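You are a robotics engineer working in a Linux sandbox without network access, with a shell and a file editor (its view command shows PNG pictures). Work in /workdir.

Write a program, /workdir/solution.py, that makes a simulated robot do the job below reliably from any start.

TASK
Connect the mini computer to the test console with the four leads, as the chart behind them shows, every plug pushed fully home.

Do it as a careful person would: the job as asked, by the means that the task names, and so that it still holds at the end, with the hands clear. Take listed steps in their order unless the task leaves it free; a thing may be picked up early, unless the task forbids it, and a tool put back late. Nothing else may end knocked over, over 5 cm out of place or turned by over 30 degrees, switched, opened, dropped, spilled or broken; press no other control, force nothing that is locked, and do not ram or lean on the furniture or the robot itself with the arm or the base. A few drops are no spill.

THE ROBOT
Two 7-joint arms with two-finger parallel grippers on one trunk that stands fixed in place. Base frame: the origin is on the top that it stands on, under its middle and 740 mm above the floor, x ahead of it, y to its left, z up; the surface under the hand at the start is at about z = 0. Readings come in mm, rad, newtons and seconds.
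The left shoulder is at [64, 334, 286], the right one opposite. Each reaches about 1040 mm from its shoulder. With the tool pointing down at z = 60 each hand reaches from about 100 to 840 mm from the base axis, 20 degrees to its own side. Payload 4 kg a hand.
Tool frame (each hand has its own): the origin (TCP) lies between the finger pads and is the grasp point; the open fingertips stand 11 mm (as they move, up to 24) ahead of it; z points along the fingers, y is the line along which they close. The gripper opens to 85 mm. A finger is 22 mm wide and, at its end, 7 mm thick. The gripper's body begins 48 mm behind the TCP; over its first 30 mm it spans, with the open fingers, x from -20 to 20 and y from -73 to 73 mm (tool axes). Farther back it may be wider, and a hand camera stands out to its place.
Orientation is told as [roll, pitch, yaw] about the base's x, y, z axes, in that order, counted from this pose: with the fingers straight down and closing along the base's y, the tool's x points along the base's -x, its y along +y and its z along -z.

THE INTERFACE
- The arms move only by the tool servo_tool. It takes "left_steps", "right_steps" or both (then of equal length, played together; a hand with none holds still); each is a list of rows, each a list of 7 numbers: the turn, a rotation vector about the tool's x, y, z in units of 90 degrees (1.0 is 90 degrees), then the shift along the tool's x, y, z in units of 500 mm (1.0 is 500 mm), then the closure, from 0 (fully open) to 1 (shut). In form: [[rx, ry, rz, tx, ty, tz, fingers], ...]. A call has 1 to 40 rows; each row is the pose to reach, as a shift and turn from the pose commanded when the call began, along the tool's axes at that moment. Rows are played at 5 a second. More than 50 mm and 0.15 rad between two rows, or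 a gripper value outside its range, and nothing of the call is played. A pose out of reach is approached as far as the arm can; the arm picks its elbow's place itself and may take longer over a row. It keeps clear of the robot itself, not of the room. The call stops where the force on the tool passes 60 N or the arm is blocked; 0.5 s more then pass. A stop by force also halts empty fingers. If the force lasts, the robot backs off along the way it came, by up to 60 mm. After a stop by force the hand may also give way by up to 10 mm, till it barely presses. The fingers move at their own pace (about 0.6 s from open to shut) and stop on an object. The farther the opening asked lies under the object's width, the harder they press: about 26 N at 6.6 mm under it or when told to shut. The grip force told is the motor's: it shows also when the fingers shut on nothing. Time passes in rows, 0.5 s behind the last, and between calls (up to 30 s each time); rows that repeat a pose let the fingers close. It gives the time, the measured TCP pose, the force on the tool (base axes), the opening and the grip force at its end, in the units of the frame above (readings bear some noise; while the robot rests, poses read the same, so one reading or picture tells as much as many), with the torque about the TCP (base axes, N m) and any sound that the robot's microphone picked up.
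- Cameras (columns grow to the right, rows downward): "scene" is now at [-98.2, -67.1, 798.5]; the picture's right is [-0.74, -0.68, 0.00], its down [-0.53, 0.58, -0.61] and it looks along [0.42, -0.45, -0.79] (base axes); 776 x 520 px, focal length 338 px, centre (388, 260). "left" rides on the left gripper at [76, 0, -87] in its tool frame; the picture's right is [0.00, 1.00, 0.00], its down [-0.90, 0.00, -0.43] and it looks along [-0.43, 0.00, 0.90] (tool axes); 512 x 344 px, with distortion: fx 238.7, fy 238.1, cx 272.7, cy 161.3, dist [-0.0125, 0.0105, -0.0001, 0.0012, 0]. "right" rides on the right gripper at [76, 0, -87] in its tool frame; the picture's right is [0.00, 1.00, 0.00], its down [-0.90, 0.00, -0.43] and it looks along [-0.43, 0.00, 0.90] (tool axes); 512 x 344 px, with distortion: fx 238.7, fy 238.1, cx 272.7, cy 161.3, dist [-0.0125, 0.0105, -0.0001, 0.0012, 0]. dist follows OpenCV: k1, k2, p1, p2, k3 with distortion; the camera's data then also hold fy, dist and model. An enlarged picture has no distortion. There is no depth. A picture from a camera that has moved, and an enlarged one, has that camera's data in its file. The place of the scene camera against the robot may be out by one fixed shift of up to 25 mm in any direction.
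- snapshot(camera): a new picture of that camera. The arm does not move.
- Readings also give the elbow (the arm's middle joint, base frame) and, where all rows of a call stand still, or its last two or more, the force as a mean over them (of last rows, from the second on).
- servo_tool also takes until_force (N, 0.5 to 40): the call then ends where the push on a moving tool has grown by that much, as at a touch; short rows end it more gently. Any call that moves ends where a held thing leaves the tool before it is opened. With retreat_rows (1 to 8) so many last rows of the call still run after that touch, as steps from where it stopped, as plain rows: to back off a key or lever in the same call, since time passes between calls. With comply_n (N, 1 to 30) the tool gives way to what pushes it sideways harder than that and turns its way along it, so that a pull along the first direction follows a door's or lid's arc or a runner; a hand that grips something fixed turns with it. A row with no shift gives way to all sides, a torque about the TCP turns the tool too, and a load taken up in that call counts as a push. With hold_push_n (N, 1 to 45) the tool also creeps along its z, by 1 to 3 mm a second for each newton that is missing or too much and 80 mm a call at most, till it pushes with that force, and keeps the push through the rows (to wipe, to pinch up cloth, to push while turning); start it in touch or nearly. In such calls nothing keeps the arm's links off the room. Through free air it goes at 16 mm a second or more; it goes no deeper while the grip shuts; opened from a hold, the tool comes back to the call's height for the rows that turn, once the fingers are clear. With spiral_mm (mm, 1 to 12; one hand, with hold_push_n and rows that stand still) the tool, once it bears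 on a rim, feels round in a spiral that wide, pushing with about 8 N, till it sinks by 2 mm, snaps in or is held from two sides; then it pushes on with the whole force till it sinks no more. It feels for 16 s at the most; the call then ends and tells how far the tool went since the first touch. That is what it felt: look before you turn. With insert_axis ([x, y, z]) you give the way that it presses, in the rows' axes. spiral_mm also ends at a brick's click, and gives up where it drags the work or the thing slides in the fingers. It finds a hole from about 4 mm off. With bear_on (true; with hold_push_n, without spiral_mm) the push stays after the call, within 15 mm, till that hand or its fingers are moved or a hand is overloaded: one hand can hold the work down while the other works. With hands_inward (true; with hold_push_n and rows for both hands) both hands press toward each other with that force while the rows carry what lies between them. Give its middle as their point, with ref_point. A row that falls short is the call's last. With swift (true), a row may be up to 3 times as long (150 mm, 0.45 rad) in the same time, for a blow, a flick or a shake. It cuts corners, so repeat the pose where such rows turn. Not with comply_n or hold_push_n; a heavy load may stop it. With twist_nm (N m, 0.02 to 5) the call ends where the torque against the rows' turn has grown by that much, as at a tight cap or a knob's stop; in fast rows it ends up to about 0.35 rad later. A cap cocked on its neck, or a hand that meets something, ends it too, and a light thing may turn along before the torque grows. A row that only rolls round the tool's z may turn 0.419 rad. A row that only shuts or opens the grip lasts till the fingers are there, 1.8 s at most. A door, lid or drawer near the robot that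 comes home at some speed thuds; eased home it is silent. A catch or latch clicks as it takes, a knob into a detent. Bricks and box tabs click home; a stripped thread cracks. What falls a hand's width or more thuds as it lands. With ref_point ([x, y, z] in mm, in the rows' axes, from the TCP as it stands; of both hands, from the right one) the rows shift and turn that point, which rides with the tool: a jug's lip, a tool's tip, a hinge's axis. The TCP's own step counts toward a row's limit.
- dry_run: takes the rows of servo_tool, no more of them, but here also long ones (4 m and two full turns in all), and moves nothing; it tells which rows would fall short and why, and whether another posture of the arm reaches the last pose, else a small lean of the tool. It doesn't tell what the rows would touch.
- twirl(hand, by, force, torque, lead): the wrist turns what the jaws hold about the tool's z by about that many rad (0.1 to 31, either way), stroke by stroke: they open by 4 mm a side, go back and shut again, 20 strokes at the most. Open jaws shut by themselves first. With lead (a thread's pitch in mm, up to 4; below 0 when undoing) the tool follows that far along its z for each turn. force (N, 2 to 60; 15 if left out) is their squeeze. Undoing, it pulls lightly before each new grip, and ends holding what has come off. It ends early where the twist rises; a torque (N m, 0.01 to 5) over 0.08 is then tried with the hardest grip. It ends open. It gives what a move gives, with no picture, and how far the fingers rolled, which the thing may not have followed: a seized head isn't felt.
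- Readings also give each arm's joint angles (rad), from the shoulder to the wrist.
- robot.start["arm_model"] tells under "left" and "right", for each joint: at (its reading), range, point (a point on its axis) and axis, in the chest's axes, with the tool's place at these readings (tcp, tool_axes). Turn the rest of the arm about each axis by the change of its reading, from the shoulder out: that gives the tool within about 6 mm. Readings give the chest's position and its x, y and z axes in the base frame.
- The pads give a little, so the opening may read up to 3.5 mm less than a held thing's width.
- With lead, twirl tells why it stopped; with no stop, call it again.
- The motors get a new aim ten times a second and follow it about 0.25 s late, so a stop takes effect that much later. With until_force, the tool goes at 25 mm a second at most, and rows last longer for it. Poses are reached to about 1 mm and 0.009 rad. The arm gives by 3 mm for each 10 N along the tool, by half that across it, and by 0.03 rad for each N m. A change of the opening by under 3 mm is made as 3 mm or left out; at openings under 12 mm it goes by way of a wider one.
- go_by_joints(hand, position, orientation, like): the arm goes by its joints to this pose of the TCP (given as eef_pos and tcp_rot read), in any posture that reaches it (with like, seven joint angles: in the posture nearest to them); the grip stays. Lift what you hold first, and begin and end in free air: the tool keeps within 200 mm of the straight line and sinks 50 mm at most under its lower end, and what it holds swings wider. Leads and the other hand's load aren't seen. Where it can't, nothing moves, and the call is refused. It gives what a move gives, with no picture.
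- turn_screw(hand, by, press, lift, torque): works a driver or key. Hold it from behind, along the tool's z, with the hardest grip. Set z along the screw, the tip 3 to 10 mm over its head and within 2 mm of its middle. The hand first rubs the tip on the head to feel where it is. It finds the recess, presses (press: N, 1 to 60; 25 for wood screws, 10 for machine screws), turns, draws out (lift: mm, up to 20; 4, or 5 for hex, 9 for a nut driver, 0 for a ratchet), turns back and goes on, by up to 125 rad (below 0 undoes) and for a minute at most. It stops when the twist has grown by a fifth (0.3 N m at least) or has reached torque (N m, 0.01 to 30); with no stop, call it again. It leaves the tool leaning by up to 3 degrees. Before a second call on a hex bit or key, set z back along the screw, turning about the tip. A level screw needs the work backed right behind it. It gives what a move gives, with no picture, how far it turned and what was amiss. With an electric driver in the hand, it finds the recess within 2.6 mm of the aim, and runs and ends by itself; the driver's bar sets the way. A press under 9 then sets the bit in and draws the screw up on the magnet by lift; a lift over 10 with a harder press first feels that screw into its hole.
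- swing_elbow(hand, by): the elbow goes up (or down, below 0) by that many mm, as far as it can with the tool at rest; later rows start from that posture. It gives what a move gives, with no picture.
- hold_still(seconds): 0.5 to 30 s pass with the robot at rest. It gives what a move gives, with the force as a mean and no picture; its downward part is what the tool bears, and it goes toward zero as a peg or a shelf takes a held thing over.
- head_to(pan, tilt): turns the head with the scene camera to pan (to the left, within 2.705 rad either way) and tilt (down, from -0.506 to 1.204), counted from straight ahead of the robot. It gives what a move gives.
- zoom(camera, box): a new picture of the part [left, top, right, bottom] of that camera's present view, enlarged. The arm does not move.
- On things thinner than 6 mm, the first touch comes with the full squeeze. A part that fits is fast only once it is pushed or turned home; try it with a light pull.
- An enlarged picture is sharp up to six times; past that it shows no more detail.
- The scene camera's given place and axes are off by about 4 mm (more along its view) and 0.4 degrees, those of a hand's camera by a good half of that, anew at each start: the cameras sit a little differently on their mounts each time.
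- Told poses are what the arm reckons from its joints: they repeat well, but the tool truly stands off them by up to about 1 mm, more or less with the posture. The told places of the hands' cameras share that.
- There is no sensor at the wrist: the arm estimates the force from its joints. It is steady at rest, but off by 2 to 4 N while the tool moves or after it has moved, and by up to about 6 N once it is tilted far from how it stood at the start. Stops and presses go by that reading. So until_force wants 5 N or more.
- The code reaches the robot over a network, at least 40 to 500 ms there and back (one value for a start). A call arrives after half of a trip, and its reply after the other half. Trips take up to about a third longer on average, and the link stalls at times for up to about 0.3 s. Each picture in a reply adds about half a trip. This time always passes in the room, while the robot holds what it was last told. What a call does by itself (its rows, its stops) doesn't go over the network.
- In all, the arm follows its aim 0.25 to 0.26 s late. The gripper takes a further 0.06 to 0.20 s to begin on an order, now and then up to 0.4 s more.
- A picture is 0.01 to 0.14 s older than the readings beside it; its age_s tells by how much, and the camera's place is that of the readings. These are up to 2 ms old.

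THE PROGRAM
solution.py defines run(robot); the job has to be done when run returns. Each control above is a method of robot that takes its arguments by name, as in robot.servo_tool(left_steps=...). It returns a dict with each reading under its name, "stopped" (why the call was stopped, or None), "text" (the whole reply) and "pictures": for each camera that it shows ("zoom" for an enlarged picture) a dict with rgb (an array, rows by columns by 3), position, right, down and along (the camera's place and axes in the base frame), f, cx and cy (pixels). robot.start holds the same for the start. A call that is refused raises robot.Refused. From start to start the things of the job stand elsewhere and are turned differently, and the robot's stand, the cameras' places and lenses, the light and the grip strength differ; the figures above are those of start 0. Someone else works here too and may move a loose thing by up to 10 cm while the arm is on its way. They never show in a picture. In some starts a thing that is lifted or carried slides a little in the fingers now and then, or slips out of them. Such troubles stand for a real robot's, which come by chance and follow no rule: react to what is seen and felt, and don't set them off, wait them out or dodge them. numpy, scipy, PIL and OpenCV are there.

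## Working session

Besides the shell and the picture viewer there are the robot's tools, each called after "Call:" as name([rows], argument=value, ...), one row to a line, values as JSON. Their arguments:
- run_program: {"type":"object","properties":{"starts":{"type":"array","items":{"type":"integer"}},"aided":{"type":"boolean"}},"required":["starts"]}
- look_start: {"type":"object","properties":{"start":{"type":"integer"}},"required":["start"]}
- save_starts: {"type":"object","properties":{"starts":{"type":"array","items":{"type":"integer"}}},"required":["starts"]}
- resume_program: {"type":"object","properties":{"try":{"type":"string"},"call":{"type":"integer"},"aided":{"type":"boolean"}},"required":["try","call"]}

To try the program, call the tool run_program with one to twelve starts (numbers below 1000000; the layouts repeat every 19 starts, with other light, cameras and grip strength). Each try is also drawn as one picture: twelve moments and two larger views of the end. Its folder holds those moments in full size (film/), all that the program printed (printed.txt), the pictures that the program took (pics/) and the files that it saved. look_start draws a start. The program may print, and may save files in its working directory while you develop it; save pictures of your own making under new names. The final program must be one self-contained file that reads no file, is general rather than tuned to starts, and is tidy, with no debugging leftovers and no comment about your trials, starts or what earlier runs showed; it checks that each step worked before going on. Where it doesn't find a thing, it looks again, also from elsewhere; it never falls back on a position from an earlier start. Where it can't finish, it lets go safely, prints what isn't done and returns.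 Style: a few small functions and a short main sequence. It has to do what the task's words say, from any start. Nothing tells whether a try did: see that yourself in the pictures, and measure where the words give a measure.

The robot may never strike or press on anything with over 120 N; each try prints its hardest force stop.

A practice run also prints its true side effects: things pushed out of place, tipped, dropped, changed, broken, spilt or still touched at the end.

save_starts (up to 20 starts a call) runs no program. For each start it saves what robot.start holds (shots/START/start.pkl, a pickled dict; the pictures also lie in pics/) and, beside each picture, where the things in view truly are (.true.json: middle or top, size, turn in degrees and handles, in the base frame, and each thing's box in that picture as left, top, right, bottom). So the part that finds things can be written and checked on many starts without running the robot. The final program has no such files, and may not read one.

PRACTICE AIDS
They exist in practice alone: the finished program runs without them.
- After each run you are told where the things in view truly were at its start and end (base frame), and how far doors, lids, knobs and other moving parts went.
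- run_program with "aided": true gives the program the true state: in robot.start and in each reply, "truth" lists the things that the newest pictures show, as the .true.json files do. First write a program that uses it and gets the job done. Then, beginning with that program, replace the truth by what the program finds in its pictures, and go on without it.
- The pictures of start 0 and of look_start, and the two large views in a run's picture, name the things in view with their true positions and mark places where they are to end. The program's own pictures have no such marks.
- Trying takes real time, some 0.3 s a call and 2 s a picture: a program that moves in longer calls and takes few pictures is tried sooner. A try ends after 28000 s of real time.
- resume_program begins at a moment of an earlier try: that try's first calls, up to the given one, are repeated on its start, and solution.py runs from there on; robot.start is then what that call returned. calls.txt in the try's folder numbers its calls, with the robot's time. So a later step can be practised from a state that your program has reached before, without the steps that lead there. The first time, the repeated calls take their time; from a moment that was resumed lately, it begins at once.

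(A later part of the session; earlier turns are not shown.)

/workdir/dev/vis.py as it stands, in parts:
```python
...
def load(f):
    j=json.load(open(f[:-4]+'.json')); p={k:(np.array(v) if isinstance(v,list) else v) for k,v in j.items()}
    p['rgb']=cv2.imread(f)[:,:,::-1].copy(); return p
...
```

View /workdir/pics/a.png

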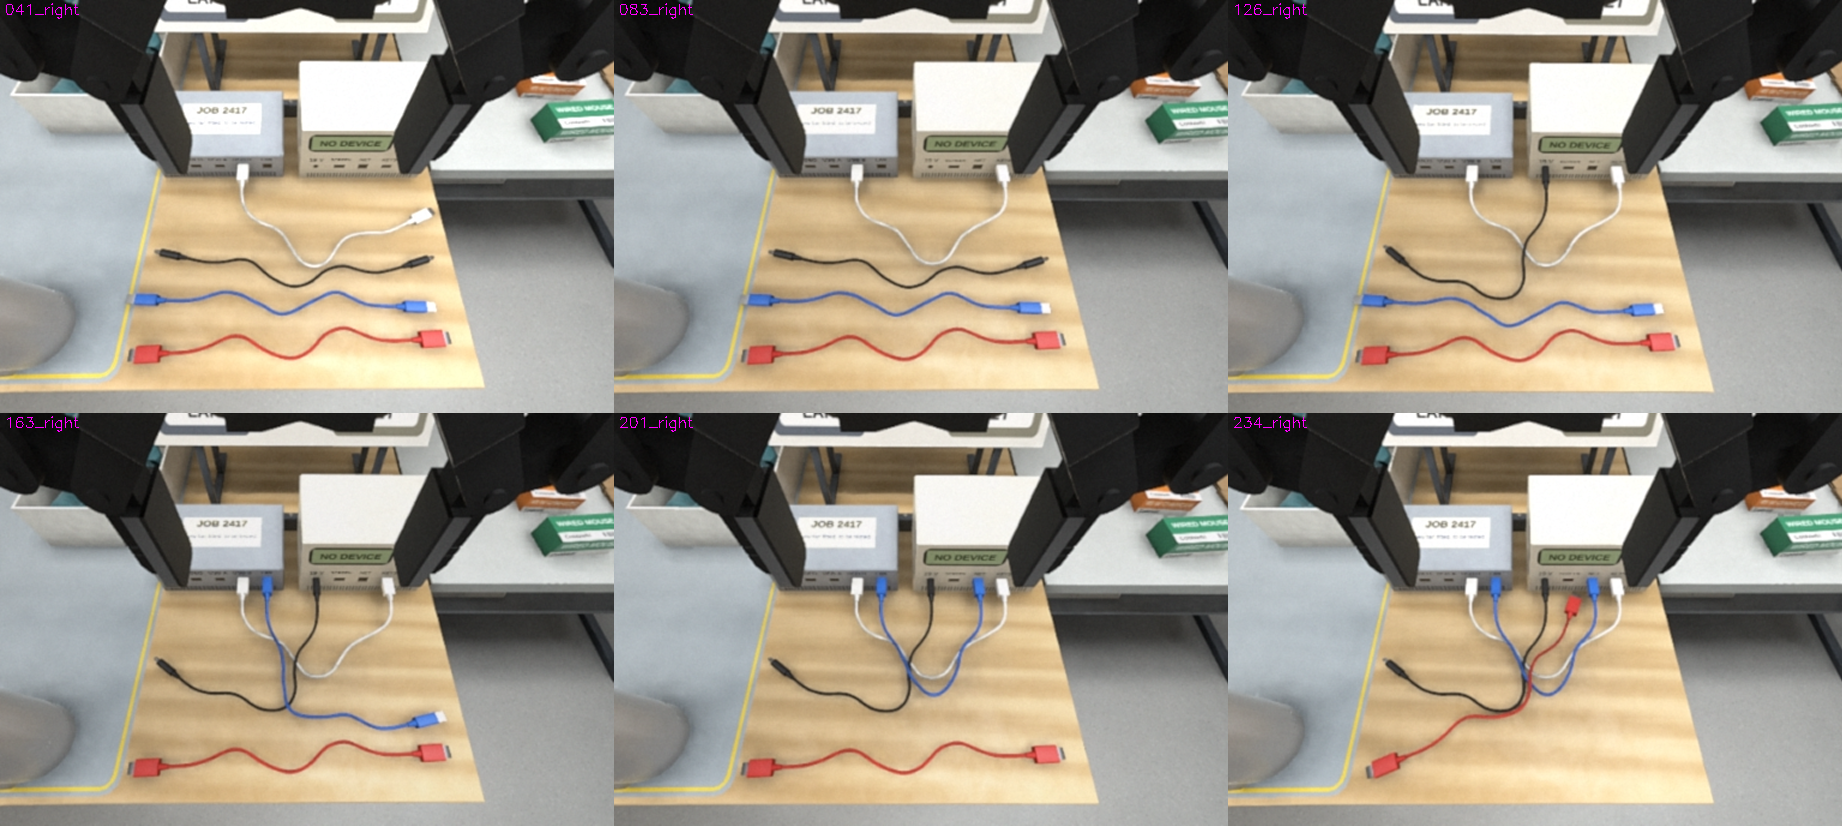

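View /workdir/pics/b.png

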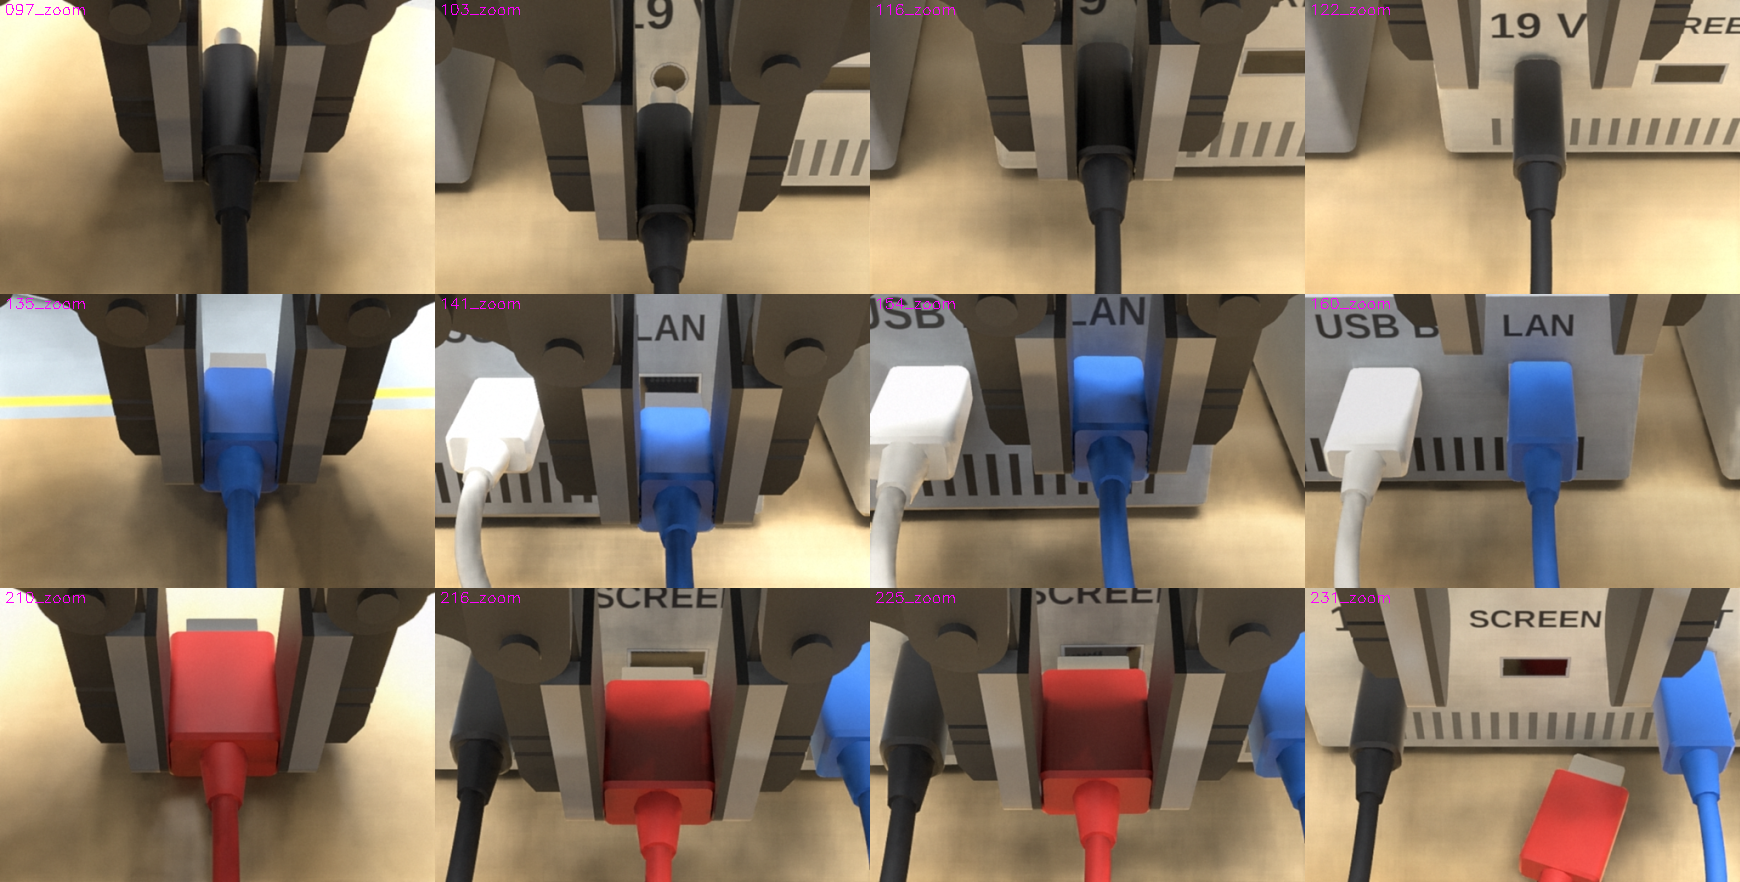

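```bash
cd /workdir; cat > dev/g1.py <<'EOF'
import numpy as np, cv2, pickle
from scipy.spatial.transform import Rotation as Rot
DOWN = np.diag([-1.0, 1.0, -1.0])
U = np.array([1, -1, 0]) / np.sqrt(2); V = np.array([1, 1, 0]) / np.sqrt(2); UP = np.array([0, 0, 1.0])
def tool(yaw, lean=0.0, roll=0.0):
    return Rot.from_euler('yxz', [-lean, roll, yaw], degrees=True).as_matrix() @ DOWN
class Hand:
    def __init__(s, robot):
        s.robot, s.state, s.closure = robot, robot.start, 0.0
        s.lens = robot.start['pictures']['right']; p, R = s.pose()
        s.eye = R.T @ (s.lens['position'] - p); s.axes = R.T @ np.column_stack([s.lens[k] for k in ('right', 'down', 'along')])
    def pose(s):
        return np.array(s.state['right_eef_pos']), Rot.from_euler('xyz', s.state['right_tcp_rot']).as_matrix() @ DOWN
    def move(s, p, R, step=45, **kw):
        p0, R0 = s.pose(); d = R0.T @ (p - p0); r = Rot.from_matrix(R0.T @ R).as_rotvec()
        n = int(max(1, np.ceil(np.linalg.norm(d) / step), np.ceil(np.linalg.norm(r) / 0.14)))
        s.state = s.robot.servo_tool(right_steps=[[*(r * k / n / (np.pi / 2)), *(d * k / n / 500), s.closure] for k in range(1, n + 1)], **kw)
        e = np.linalg.norm(s.pose()[0] - p)
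        if e > 4 or s.state['stopped']: print('MISS', round(e), [(k, v) for k, v in s.state.items() if 'short' in k], s.state['stopped'])
    def view(s, target, R, dist, ang=16):
        s.move(target - R @ (s.eye + dist * np.array([-np.sin(np.radians(ang)), 0, np.cos(np.radians(ang))])), R)
    def look(s, target, width):
        p, R = s.pose(); c = s.axes.T @ (R.T @ (target - p) - s.eye); L = s.lens
        half = np.array([256, 172]) * np.clip(L['f'] * width / c[2] / 512, 1 / 6, 1)
        mid = np.clip(L['f'] * c[:2] / c[2] + [L['cx'], L['cy']], half, [512, 344] - half)
        r = s.robot.zoom(camera='right', box=[float(x) for x in (*(mid - half), *(mid + half))])
        pic = r['pictures']['zoom']; pic['tool'] = (p, R); pic['truth'] = r.get('truth')
        return pic
def run(robot):
    h = Hand(robot); D = {}
    T = {t['name']: t for t in robot.start['truth']}
    mid = np.array(T['white washing tub']['centre']) * [1, 1, 0] + 312 * U - 232 * V
    h.move(mid - 235 * V + 342 * UP, tool(45, 6))
    D['wide'] = h.look(mid, 5000)
    D['table'] = [h.look(mid + k * 130 * U - 150 * V, 480) for k in (-1, 1)]
    D['faces'] = [h.look(mid + k * 106 * U + 30 * UP, 380) for k in (-1, 1)]
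    h.move(mid - 110 * V + 330 * UP, tool(45, 68))
    D['chart'] = h.look(mid + 240 * V + 260 * UP, 640)
    D['calib'] = []
    for k, dy, lean, roll, dist in ((-1, 0, 35, 0, 270), (1, 0, 12, 0, 270), (1, -35, 30, 0, 230), (1, 35, 30, 0, 230), (1, 0, 35, -25, 230), (1, 0, 45, 0, 160)):
        c = mid + k * 106 * U + 30 * UP
        h.view(c, tool(45 + dy, lean, roll), dist); D['calib'].append(h.look(c, 260))
    h.move(mid - 160 * V + 200 * UP, tool(45, 10))
    D['close'] = []
    plugs = sorted([t for t in D['wide']['truth'] if 'plug' in t['name']], key=lambda t: (np.dot(t['centre'], U) > mid @ U, t['name']))
    for t in plugs:
        near = np.dot(t['centre'], U) < mid @ U
        if (near and t['name'][:3] == 'blu') or (not near and t['name'][:3] == 'red'): continue
        c = np.array(t['centre'])
        R = tool(t['yaw'] + 90, 25 if near else 10)
        h.closure = 0.65
        h.move(c + UP * 95 - R[:, 2] * 24 - R[:, 0] * [1, 1, 0] * 25, R); D['close'].append((t, h.look(c, 110)))
    pickle.dump(D, open('data.pkl', 'wb'))
EOF
cp dev/g1.py solution.py
```

```text
(no output)
```

Call:
run_program(starts=[19,21,22,23,24,25,27,28,29,30], aided=true)

```text
start 19: the program ran to its end; ended at 39 s after 33 calls; force stops 0; side effects: none; picture: runs/008_start19/film.png
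truly, at the start (base frame, mm): black power lead middle [312.0, -459.0, 3.0]; black plug middle [195.0, -327.0, 6.0], turned 40.0 degrees; black plug middle [424.0, -596.0, 6.0], turned -140.0 degrees; red video lead middle [237.0, -544.0, 3.0]; red plug middle [115.0, -417.0, 6.0], turned 43.0 degrees; red plug middle [355.0, -676.0, 6.0], turned -137.0 degrees; white usb lead middle [379.0, -409.0, 3.0]; white plug middle [251.0, -289.0, 5.0], turned 46.0 degrees; white plug middle [503.0, -536.0, 5.0], turned -134.0 degrees; blue network lead middle [264.0, -499.0, 3.0]; blue plug middle [136.0, -374.0, 6.0], turned 45.0 degrees; blue plug middle [387.0, -628.0, 6.0], turned -135.0 degrees; teal staff t-shirt middle [350.0, 19.0, 56.0], its own corners (two of the hem, then the upper outer ends) [[269.0, -25.0, 6.0], [316.0, -4.0, 5.0], [323.0, -91.0, 19.0], [337.0, -64.0, 5.0]], the middle of its top edge [374.0, 48.0, 100.0], 10% lying open; white washing tub middle [350.0, 21.0, 40.0], turned -45.0 degrees; mini computer middle [364.0, -260.0, 30.0], turned -44.0 degrees
truly, at the end (base frame, mm): black power lead middle [312.0, -459.0, 3.0]; black plug middle [195.0, -327.0, 6.0], turned 40.0 degrees; black plug middle [424.0, -596.0, 6.0], turned -140.0 degrees; red video lead middle [237.0, -544.0, 3.0]; red plug middle [355.0, -676.0, 6.0], turned -137.0 degrees; white usb lead middle [379.0, -409.0, 3.0]; white plug middle [251.0, -289.0, 5.0], turned 46.0 degrees; white plug middle [503.0, -536.0, 5.0], turned -134.0 degrees; blue network lead middle [264.0, -499.0, 3.0]; blue plug middle [136.0, -374.0, 6.0], turned 45.0 degrees; blue plug middle [387.0, -628.0, 6.0], turned -135.0 degrees; test console middle [527.0, -393.0, 56.0], turned -45.0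 degrees; boxed mouse middle [827.0, -636.0, 19.0], turned -41.0 degrees; teal staff t-shirt middle [350.0, 19.0, 56.0], its own corners (two of the hem, then the upper outer ends) [[269.0, -25.0, 6.0], [316.0, -4.0, 5.0], [323.0, -91.0, 19.0], [337.0, -64.0, 5.0]], the middle of its top edge [374.0, 48.0, 100.0], 10% lying open; mini computer middle [364.0, -260.0, 30.0], turned -44.0 degrees; white washing tub middle [350.0, 21.0, 40.0], turned -45.0 degrees
MISS 26 [] None

start 21: the program ran to its end; ended at 36 s after 33 calls; force stops 0; side effects: none; picture: runs/008_start21/film.png
truly, at the start (base frame, mm): black power lead middle [403.0, -490.0, 3.0]; black plug middle [264.0, -381.0, 6.0], turned 51.0 degrees; black plug middle [537.0, -605.0, 6.0], turned -129.0 degrees; red video lead middle [315.0, -609.0, 3.0]; red plug middle [438.0, -736.0, 6.0], turned -135.0 degrees; white usb lead middle [443.0, -461.0, 3.0]; white plug middle [313.0, -341.0, 5.0], turned 46.0 degrees; white plug middle [567.0, -586.0, 5.0], turned -134.0 degrees; blue network lead middle [346.0, -564.0, 3.0]; blue plug middle [229.0, -429.0, 6.0], turned 40.0 degrees; blue plug middle [458.0, -703.0, 6.0], turned -140.0 degrees; teal staff t-shirt middle [421.0, -51.0, 56.0], its own corners (two of the hem, then the upper outer ends) [[339.0, -96.0, 6.0], [386.0, -75.0, 5.0], [394.0, -162.0, 19.0], [407.0, -134.0, 5.0]], the middle of its top edge [445.0, -23.0, 100.0], 10% lying open; white washing tub middle [421.0, -50.0, 40.0], turned -45.0 degrees; test console middle [598.0, -464.0, 56.0], turned -45.0 degrees; mini computer middle [448.0, -314.0, 30.0], turned -45.0 degrees
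truly, at the end (base frame, mm): black power lead middle [403.0, -490.0, 3.0]; black plug middle [264.0, -381.0, 6.0], turned 51.0 degrees; black plug middle [537.0, -605.0, 6.0], turned -129.0 degrees; red video lead middle [315.0, -609.0, 3.0]; red plug middle [438.0, -736.0, 6.0], turned -135.0 degrees; white usb lead middle [443.0, -461.0, 3.0]; white plug middle [313.0, -341.0, 5.0], turned 46.0 degrees; white plug middle [567.0, -586.0, 5.0], turned -134.0 degrees; blue network lead middle [346.0, -564.0, 3.0]; blue plug middle [229.0, -429.0, 6.0], turned 40.0 degrees; blue plug middle [458.0, -703.0, 6.0], turned -140.0 degrees; test console middle [598.0, -464.0, 56.0], turned -45.0 degrees; teal staff t-shirt middle [421.0, -51.0, 56.0], its own corners (two of the hem, then the upper outer ends) [[339.0, -96.0, 6.0], [386.0, -75.0, 5.0], [394.0, -162.0, 19.0], [407.0, -134.0, 5.0]], the middle of its top edge [445.0, -23.0, 100.0], 10% lying open; mini computer middle [448.0, -314.0, 30.0], turned -45.0 degrees; white washing tub middle [421.0, -50.0, 40.0], turned -45.0 degrees; boxed mouse middle [898.0, -707.0, 19.0], turned -41.0 degrees

start 22: the program ran to its end; ended at 39 s after 33 calls; force stops 0; side effects: none; picture: runs/008_start22/film.png
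truly, at the start (base frame, mm): black power lead middle [343.0, -478.0, 3.0]; black plug middle [218.0, -353.0, 6.0], turned 44.0 degrees; black plug middle [462.0, -608.0, 6.0], turned -136.0 degrees; red video lead middle [270.0, -568.0, 3.0]; red plug middle [398.0, -690.0, 6.0], turned -132.0 degrees; white usb lead middle [387.0, -457.0, 3.0]; white plug middle [256.0, -339.0, 5.0], turned 47.0 degrees; white plug middle [513.0, -581.0, 5.0], turned -133.0 degrees; blue network lead middle [297.0, -523.0, 3.0]; blue plug middle [172.0, -396.0, 6.0], turned 43.0 degrees; blue plug middle [417.0, -655.0, 6.0], turned -137.0 degrees; teal staff t-shirt middle [385.0, -16.0, 56.0], its own corners (two of the hem, then the upper outer ends) [[304.0, -60.0, 6.0], [351.0, -39.0, 5.0], [359.0, -127.0, 19.0], [372.0, -99.0, 5.0]], the middle of its top edge [410.0, 13.0, 100.0], 10% lying open; white washing tub middle [385.0, -15.0, 40.0], turned -45.0 degrees; test console middle [563.0, -429.0, 56.0], turned -45.0 degrees; mini computer middle [413.0, -279.0, 30.0], turned -45.0 degrees
truly, at the end (base frame, mm): black power lead middle [343.0, -478.0, 3.0]; black plug middle [218.0, -353.0, 6.0], turned 44.0 degrees; black plug middle [462.0, -608.0, 6.0], turned -136.0 degrees; red video lead middle [270.0, -568.0, 3.0]; red plug middle [398.0, -690.0, 6.0], turned -132.0 degrees; white usb lead middle [387.0, -457.0, 3.0]; white plug middle [256.0, -339.0, 5.0], turned 47.0 degrees; white plug middle [513.0, -581.0, 5.0], turned -133.0 degrees; blue network lead middle [297.0, -523.0, 3.0]; blue plug middle [172.0, -396.0, 6.0], turned 43.0 degrees; blue plug middle [417.0, -655.0, 6.0], turned -137.0 degrees; test console middle [563.0, -429.0, 56.0],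 turned -45.0 degrees; teal staff t-shirt middle [385.0, -16.0, 56.0], its own corners (two of the hem, then the upper outer ends) [[304.0, -60.0, 6.0], [351.0, -39.0, 5.0], [359.0, -127.0, 19.0], [372.0, -99.0, 5.0]], the middle of its top edge [410.0, 13.0, 100.0], 10% lying open; white washing tub middle [385.0, -15.0, 40.0], turned -45.0 degrees; mini computer middle [413.0, -279.0, 30.0], turned -45.0 degrees; boxed mouse middle [863.0, -672.0, 19.0], turned -41.0 degrees

start 23: the program ran to its end; ended at 44 s after 33 calls; force stops 0; side effects: none; picture: runs/008_start23/film.png
truly, at the start (base frame, mm): black power lead middle [268.0, -574.0, 4.0]; black plug middle [142.0, -463.0, 6.0], turned 29.0 degrees; black plug middle [430.0, -632.0, 6.0], turned -105.0 degrees; red video lead middle [250.0, -610.0, 3.0]; red plug middle [120.0, -491.0, 6.0], turned 46.0 degrees; red plug middle [375.0, -735.0, 6.0], turned -134.0 degrees; white usb lead middle [355.0, -461.0, 3.0]; white plug middle [224.0, -343.0, 5.0], turned 47.0 degrees; white plug middle [481.0, -585.0, 5.0], turned -133.0 degrees; blue network lead middle [292.0, -558.0, 3.0]; blue plug middle [171.0, -426.0, 6.0], turned 44.0 degrees; blue plug middle [405.0, -698.0, 6.0], turned -137.0 degrees; teal staff t-shirt middle [350.0, -51.0, 56.0], its own corners (two of the hem, then the upper outer ends) [[269.0, -96.0, 6.0], [316.0, -75.0, 5.0], [323.0, -162.0, 19.0], [337.0, -134.0, 5.0]], the middle of its top edge [374.0, -23.0, 100.0], 10% lying open; white washing tub middle [350.0, -50.0, 40.0], turned -45.0 degrees
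truly, at the end (base frame, mm): black power lead middle [268.0, -574.0, 4.0]; black plug middle [430.0, -632.0, 6.0], turned -105.0 degrees; red video lead middle [250.0, -610.0, 3.0]; red plug middle [375.0, -735.0, 6.0], turned -134.0 degrees; white usb lead middle [355.0, -461.0, 3.0]; white plug middle [224.0, -343.0, 5.0], turned 47.0 degrees; white plug middle [481.0, -585.0, 5.0], turned -133.0 degrees; blue network lead middle [292.0, -558.0, 3.0]; blue plug middle [405.0, -698.0, 6.0], turned -137.0 degrees; test console middle [522.0, -468.0, 56.0], turned -45.0 degrees; mini computer middle [378.0, -314.0, 30.0], turned -45.0 degrees; teal staff t-shirt middle [350.0, -51.0, 56.0], its own corners (two of the hem, then the upper outer ends) [[269.0, -96.0, 6.0], [316.0, -75.0, 5.0], [323.0, -162.0, 19.0], [337.0, -134.0, 5.0]], the middle of its top edge [374.0, -23.0, 100.0], 10% lying open; boxed mouse middle [827.0, -707.0, 19.0], turned -41.0 degrees; white washing tub middle [350.0, -50.0, 40.0], turned -45.0 degrees; boxed charger middle [891.0, -629.0, 17.0], turned -50.0 degrees

start 24: the program ran to its end; ended at 44 s after 33 calls; force stops 0; side effects: none; picture: runs/008_start24/film.png
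truly, at the start (base frame, mm): black power lead middle [371.0, -539.0, 3.0]; black plug middle [239.0, -422.0, 6.0], turned 47.0 degrees; black plug middle [499.0, -661.0, 6.0], turned -133.0 degrees; red video lead middle [305.0, -606.0, 3.0]; red plug middle [176.0, -486.0, 6.0], turned 46.0 degrees; red plug middle [430.0, -731.0, 6.0], turned -134.0 degrees; white usb lead middle [430.0, -486.0, 3.0]; white plug middle [304.0, -362.0, 5.0], turned 44.0 degrees; white plug middle [551.0, -615.0, 5.0], turned -136.0 degrees; blue network lead middle [341.0, -569.0, 3.0]; blue plug middle [206.0, -452.0, 6.0], turned 48.0 degrees; blue plug middle [471.0, -691.0, 6.0], turned -132.0 degrees; teal staff t-shirt middle [421.0, -51.0, 56.0], its own corners (two of the hem, then the upper outer ends) [[339.0, -96.0, 6.0], [386.0, -75.0, 5.0], [394.0, -162.0, 19.0], [407.0, -134.0, 5.0]], the middle of its top edge [445.0, -23.0, 100.0], 10% lying open; white washing tub middle [421.0, -50.0, 40.0], turned -45.0 degrees; mini computer middle [440.0, -334.0, 30.0], turned -46.0 degrees; test console middle [590.0, -477.0, 56.0], turned -47.0 degrees
truly, at the end (base frame, mm): black power lead middle [371.0, -539.0, 3.0]; black plug middle [239.0, -422.0, 6.0], turned 47.0 degrees; black plug middle [499.0, -661.0, 6.0], turned -133.0 degrees; red video lead middle [305.0, -606.0, 3.0]; red plug middle [430.0, -731.0, 6.0], turned -134.0 degrees; white usb lead middle [430.0, -486.0, 3.0]; white plug middle [304.0, -362.0, 5.0], turned 44.0 degrees; white plug middle [551.0, -615.0, 5.0], turned -136.0 degrees; blue network lead middle [341.0, -569.0, 3.0]; blue plug middle [471.0, -691.0, 6.0], turned -132.0 degrees; test console middle [590.0, -477.0, 56.0],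 turned -47.0 degrees; mini computer middle [440.0, -334.0, 30.0], turned -46.0 degrees; teal staff t-shirt middle [421.0, -51.0, 56.0], its own corners (two of the hem, then the upper outer ends) [[339.0, -96.0, 6.0], [386.0, -75.0, 5.0], [394.0, -162.0, 19.0], [407.0, -134.0, 5.0]], the middle of its top edge [445.0, -23.0, 100.0], 10% lying open; boxed mouse middle [898.0, -707.0, 19.0], turned -41.0 degrees; white washing tub middle [421.0, -50.0, 40.0], turned -45.0 degrees; boxed charger middle [962.0, -629.0, 17.0], turned -50.0 degrees
MISS 7 [] None
MISS 5 [] None

start 25: the program ran to its end; ended at 47 s after 33 calls; force stops 0; side effects: none; picture: runs/008_start25/film.png
truly, at the start (base frame, mm): black power lead middle [300.0, -536.0, 3.0]; black plug middle [166.0, -422.0, 6.0], turned 48.0 degrees; black plug middle [431.0, -656.0, 6.0], turned -132.0 degrees; red video lead middle [242.0, -603.0, 3.0]; red plug middle [120.0, -476.0, 6.0], turned 43.0 degrees; red plug middle [359.0, -736.0, 6.0], turned -137.0 degrees; white usb lead middle [347.0, -475.0, 3.0]; white plug middle [212.0, -361.0, 5.0], turned 49.0 degrees; white plug middle [477.0, -594.0, 5.0], turned -131.0 degrees; blue network lead middle [276.0, -578.0, 3.0]; blue plug middle [146.0, -455.0, 6.0], turned 45.0 degrees; blue plug middle [401.0, -705.0, 6.0], turned -134.0 degrees; teal staff t-shirt middle [350.0, -51.0, 56.0], its own corners (two of the hem, then the upper outer ends) [[269.0, -96.0, 6.0], [316.0, -75.0, 5.0], [323.0, -162.0, 19.0], [337.0, -134.0, 5.0]], the middle of its top edge [374.0, -23.0, 100.0], 10% lying open; white washing tub middle [350.0, -50.0, 40.0], turned -45.0 degrees
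truly, at the end (base frame, mm): black power lead middle [300.0, -536.0, 3.0]; black plug middle [431.0, -656.0, 6.0], turned -132.0 degrees; red video lead middle [242.0, -603.0, 3.0]; red plug middle [359.0, -736.0, 6.0], turned -137.0 degrees; white usb lead middle [347.0, -475.0, 3.0]; white plug middle [212.0, -361.0, 5.0], turned 49.0 degrees; white plug middle [477.0, -594.0, 5.0], turned -131.0 degrees; blue network lead middle [276.0, -578.0, 3.0]; blue plug middle [401.0, -705.0, 6.0], turned -134.0 degrees; test console middle [528.0, -464.0, 56.0], turned -45.0 degrees; mini computer middle [378.0, -314.0, 30.0], turned -45.0 degrees; teal staff t-shirt middle [350.0, -51.0, 56.0], its own corners (two of the hem, then the upper outer ends) [[269.0, -96.0, 6.0], [316.0, -75.0, 5.0], [323.0, -162.0, 19.0], [337.0, -134.0, 5.0]], the middle of its top edge [374.0, -23.0, 100.0], 10% lying open; boxed mouse middle [827.0, -707.0, 19.0], turned -41.0 degrees; white washing tub middle [350.0, -50.0, 40.0], turned -45.0 degrees; boxed charger middle [891.0, -629.0, 17.0], turned -50.0 degrees

start 27: the program ran to its end; ended at 47 s after 33 calls; force stops 0; side effects: console is still touched; picture: runs/008_start27/film.png
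truly, at the start (base frame, mm): black power lead middle [284.0, -540.0, 3.0]; black plug middle [148.0, -427.0, 6.0], turned 49.0 degrees; black plug middle [416.0, -658.0, 6.0], turned -131.0 degrees; red video lead middle [244.0, -614.0, 3.0]; red plug middle [110.0, -500.0, 6.0], turned 49.0 degrees; red plug middle [374.0, -734.0, 6.0], turned -131.0 degrees; white usb lead middle [354.0, -459.0, 3.0]; white plug middle [218.0, -347.0, 5.0], turned 49.0 degrees; white plug middle [485.0, -577.0, 5.0], turned -131.0 degrees; blue network lead middle [264.0, -569.0, 3.0]; blue plug middle [128.0, -452.0, 6.0], turned 48.0 degrees; blue plug middle [394.0, -691.0, 6.0], turned -132.0 degrees; teal staff t-shirt middle [350.0, -51.0, 56.0], its own corners (two of the hem, then the upper outer ends) [[269.0, -96.0, 6.0], [316.0, -75.0, 5.0], [323.0, -162.0, 19.0], [337.0, -134.0, 5.0]], the middle of its top edge [374.0, -23.0, 100.0], 10% lying open; white washing tub middle [350.0, -50.0, 40.0], turned -45.0 degrees
truly, at the end (base frame, mm): black power lead middle [284.0, -540.0, 3.0]; black plug middle [416.0, -658.0, 6.0], turned -131.0 degrees; red video lead middle [244.0, -614.0, 3.0]; red plug middle [374.0, -734.0, 6.0], turned -131.0 degrees; white usb lead middle [354.0, -459.0, 3.0]; white plug middle [218.0, -347.0, 5.0], turned 49.0 degrees; white plug middle [485.0, -577.0, 5.0], turned -131.0 degrees; blue network lead middle [264.0, -569.0, 3.0]; blue plug middle [394.0, -691.0, 6.0], turned -132.0 degrees; test console middle [516.0, -473.0, 56.0], turned -48.0 degrees; mini computer middle [378.0, -314.0, 30.0], turned -45.0 degrees; teal staff t-shirt middle [350.0, -51.0, 56.0], its own corners (two of the hem, then the upper outer ends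) [[269.0, -96.0, 6.0], [316.0, -75.0, 5.0], [323.0, -162.0, 19.0], [337.0, -134.0, 5.0]], the middle of its top edge [374.0, -23.0, 100.0], 10% lying open; boxed mouse middle [827.0, -707.0, 19.0], turned -41.0 degrees; white washing tub middle [350.0, -50.0, 40.0], turned -45.0 degrees; boxed charger middle [891.0, -629.0, 17.0], turned -50.0 degrees
MISS 7 [] None

start 28: the program ran to its end; ended at 47 s after 33 calls; force stops 0; side effects: none; picture: runs/008_start28/film.png
truly, at the start (base frame, mm): black power lead middle [398.0, -503.0, 3.0]; black plug middle [264.0, -389.0, 6.0], turned 49.0 degrees; black plug middle [529.0, -622.0, 6.0], turned -131.0 degrees; red video lead middle [313.0, -593.0, 3.0]; red plug middle [428.0, -727.0, 6.0], turned -138.0 degrees; white usb lead middle [431.0, -471.0, 3.0]; white plug middle [293.0, -360.0, 5.0], turned 50.0 degrees; white plug middle [564.0, -587.0, 5.0], turned -130.0 degrees; blue network lead middle [348.0, -562.0, 3.0]; blue plug middle [227.0, -431.0, 6.0], turned 42.0 degrees; blue plug middle [465.0, -698.0, 6.0], turned -138.0 degrees; mini computer middle [448.0, -314.0, 30.0], turned -45.0 degrees; test console middle [588.0, -468.0, 56.0], turned -48.0 degrees; teal staff t-shirt middle [421.0, -51.0, 56.0], its own corners (two of the hem, then the upper outer ends) [[339.0, -96.0, 6.0], [386.0, -75.0, 5.0], [394.0, -162.0, 19.0], [407.0, -134.0, 5.0]], the middle of its top edge [445.0, -23.0, 100.0], 10% lying open; white washing tub middle [421.0, -50.0, 40.0], turned -45.0 degrees
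truly, at the end (base frame, mm): black power lead middle [398.0, -503.0, 3.0]; black plug middle [264.0, -389.0, 6.0], turned 49.0 degrees; black plug middle [529.0, -622.0, 6.0], turned -131.0 degrees; red video lead middle [313.0, -593.0, 3.0]; red plug middle [428.0, -727.0, 6.0], turned -138.0 degrees; white usb lead middle [431.0, -471.0, 3.0]; white plug middle [293.0, -360.0, 5.0], turned 50.0 degrees; white plug middle [564.0, -587.0, 5.0], turned -130.0 degrees; blue network lead middle [348.0, -562.0, 3.0]; blue plug middle [227.0, -431.0, 6.0], turned 42.0 degrees; blue plug middle [465.0, -698.0, 6.0], turned -138.0 degrees; test console middle [588.0, -468.0, 56.0], turned -48.0 degrees; mini computer middle [448.0, -314.0, 30.0], turned -45.0 degrees; teal staff t-shirt middle [421.0, -51.0, 56.0], its own corners (two of the hem, then the upper outer ends) [[339.0, -96.0, 6.0], [386.0, -75.0, 5.0], [394.0, -162.0, 19.0], [407.0, -134.0, 5.0]], the middle of its top edge [445.0, -23.0, 100.0], 10% lying open; boxed mouse middle [898.0, -707.0, 19.0], turned -41.0 degrees; white washing tub middle [421.0, -50.0, 40.0], turned -45.0 degrees

start 29: the program ran to its end; ended at 34 s after 33 calls; force stops 0; side effects: none; picture: runs/008_start29/film.png
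truly, at the start (base frame, mm): black power lead middle [381.0, -507.0, 3.0]; black plug middle [251.0, -387.0, 6.0], turned 46.0 degrees; black plug middle [506.0, -632.0, 6.0], turned -134.0 degrees; red video lead middle [292.0, -606.0, 3.0]; red plug middle [166.0, -482.0, 6.0], turned 44.0 degrees; red plug middle [412.0, -735.0, 6.0], turned -136.0 degrees; white usb lead middle [413.0, -477.0, 3.0]; white plug middle [279.0, -362.0, 5.0], turned 48.0 degrees; white plug middle [541.0, -597.0, 5.0], turned -132.0 degrees; blue network lead middle [348.0, -555.0, 3.0]; blue plug middle [217.0, -433.0, 6.0], turned 46.0 degrees; blue plug middle [474.0, -681.0, 6.0], turned -134.0 degrees; teal staff t-shirt middle [421.0, -51.0, 56.0], its own corners (two of the hem, then the upper outer ends) [[339.0, -96.0, 6.0], [386.0, -75.0, 5.0], [394.0, -162.0, 19.0], [407.0, -134.0, 5.0]], the middle of its top edge [445.0, -23.0, 100.0], 10% lying open; white washing tub middle [421.0, -50.0, 40.0], turned -45.0 degrees; mini computer middle [448.0, -314.0, 30.0], turned -45.0 degrees; test console middle [598.0, -464.0, 56.0], turned -45.0 degrees
truly, at the end (base frame, mm): black power lead middle [381.0, -507.0, 3.0]; black plug middle [251.0, -387.0, 6.0], turned 46.0 degrees; black plug middle [506.0, -632.0, 6.0], turned -134.0 degrees; red video lead middle [292.0, -606.0, 3.0]; red plug middle [412.0, -735.0, 6.0], turned -136.0 degrees; white usb lead middle [413.0, -477.0, 3.0]; white plug middle [279.0, -362.0, 5.0], turned 48.0 degrees; white plug middle [541.0, -597.0, 5.0], turned -132.0 degrees; blue network lead middle [348.0, -555.0, 3.0]; blue plug middle [217.0, -433.0, 6.0], turned 46.0 degrees; blue plug middle [474.0, -681.0, 6.0], turned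 -134.0 degrees; test console middle [598.0, -464.0, 56.0], turned -45.0 degrees; mini computer middle [448.0, -314.0, 30.0], turned -45.0 degrees; teal staff t-shirt middle [421.0, -51.0, 56.0], its own corners (two of the hem, then the upper outer ends) [[339.0, -96.0, 6.0], [386.0, -75.0, 5.0], [394.0, -162.0, 19.0], [407.0, -134.0, 5.0]], the middle of its top edge [445.0, -23.0, 100.0], 10% lying open; white washing tub middle [421.0, -50.0, 40.0], turned -45.0 degrees; boxed mouse middle [898.0, -707.0, 19.0], turned -41.0 degrees

start 30: the program ran to its end; ended at 38 s after 33 calls; force stops 0; side effects: none; picture: runs/008_start30/film.png
truly, at the start (base frame, mm): black power lead middle [410.0, -509.0, 3.0]; black plug middle [273.0, -397.0, 6.0], turned 50.0 degrees; black plug middle [542.0, -627.0, 6.0], turned -130.0 degrees; red video lead middle [308.0, -622.0, 3.0]; red plug middle [184.0, -497.0, 6.0], turned 44.0 degrees; red plug middle [428.0, -752.0, 6.0], turned -136.0 degrees; white usb lead middle [435.0, -488.0, 3.0]; white plug middle [298.0, -377.0, 5.0], turned 50.0 degrees; white plug middle [568.0, -604.0, 5.0], turned -130.0 degrees; blue network lead middle [334.0, -550.0, 3.0]; blue plug middle [189.0, -445.0, 6.0], turned 53.0 degrees; blue plug middle [475.0, -659.0, 6.0], turned -127.0 degrees; teal staff t-shirt middle [421.0, -51.0, 56.0], its own corners (two of the hem, then the upper outer ends) [[339.0, -96.0, 6.0], [386.0, -75.0, 5.0], [394.0, -162.0, 19.0], [407.0, -134.0, 5.0]], the middle of its top edge [445.0, -23.0, 100.0], 10% lying open; white washing tub middle [421.0, -50.0, 40.0], turned -45.0 degrees
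truly, at the end (base frame, mm): black power lead middle [410.0, -509.0, 3.0]; black plug middle [273.0, -397.0, 6.0], turned 50.0 degrees; black plug middle [542.0, -627.0, 6.0], turned -130.0 degrees; red video lead middle [308.0, -622.0, 3.0]; red plug middle [428.0, -752.0, 6.0], turned -136.0 degrees; white usb lead middle [435.0, -488.0, 3.0]; white plug middle [298.0, -377.0, 5.0], turned 50.0 degrees; white plug middle [568.0, -604.0, 5.0], turned -130.0 degrees; blue network lead middle [334.0, -550.0, 3.0]; blue plug middle [475.0, -659.0, 6.0], turned -127.0 degrees; test console middle [598.0, -464.0, 56.0], turned -45.0 degrees; boxed mouse middle [898.0, -707.0, 19.0], turned -41.0 degrees; mini computer middle [448.0, -314.0, 30.0], turned -45.0 degrees; teal staff t-shirt middle [421.0, -51.0, 56.0], its own corners (two of the hem, then the upper outer ends) [[339.0, -96.0, 6.0], [386.0, -75.0, 5.0], [394.0, -162.0, 19.0], [407.0, -134.0, 5.0]], the middle of its top edge [445.0, -23.0, 100.0], 10% lying open; white washing tub middle [421.0, -50.0, 40.0], turned -45.0 degrees; boxed charger middle [962.0, -629.0, 17.0], turned -50.0 degrees
```

```bash
cd /workdir; cat > dev/t2.py <<'EOF'
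import pickle,glob,cv2,numpy as np
Ds={f.split('start')[1].split('/')[0]:pickle.load(open(f,'rb')) for f in sorted(glob.glob('/workdir/runs/008_*/data.pkl'))}
def grid(ims,cols,sc):
    ims=[cv2.resize(i[::-1,::-1,::-1],(int(512*sc),int(345*sc)),interpolation=cv2.INTER_AREA) for i in ims]
    while len(ims)%cols: ims.append(ims[0]*0)
    return np.vstack([np.hstack(ims[r:r+cols]) for r in range(0,len(ims),cols)])
D=Ds['23']
cv2.imwrite('/workdir/pics/a.png',grid([p['rgb'] for p in [D['wide']]+D['table']+D['faces']+[D['chart']]+D['calib']+[p for t,p in D['close'][:4]]],4,.85))
cv2.imwrite('/workdir/pics/b.png',grid([x for D in Ds.values() for x in (D['chart']['rgb'],D['table'][0]['rgb'])],5,.7))
EOF
python3 dev/t2.py
```

```text
(no output)
```

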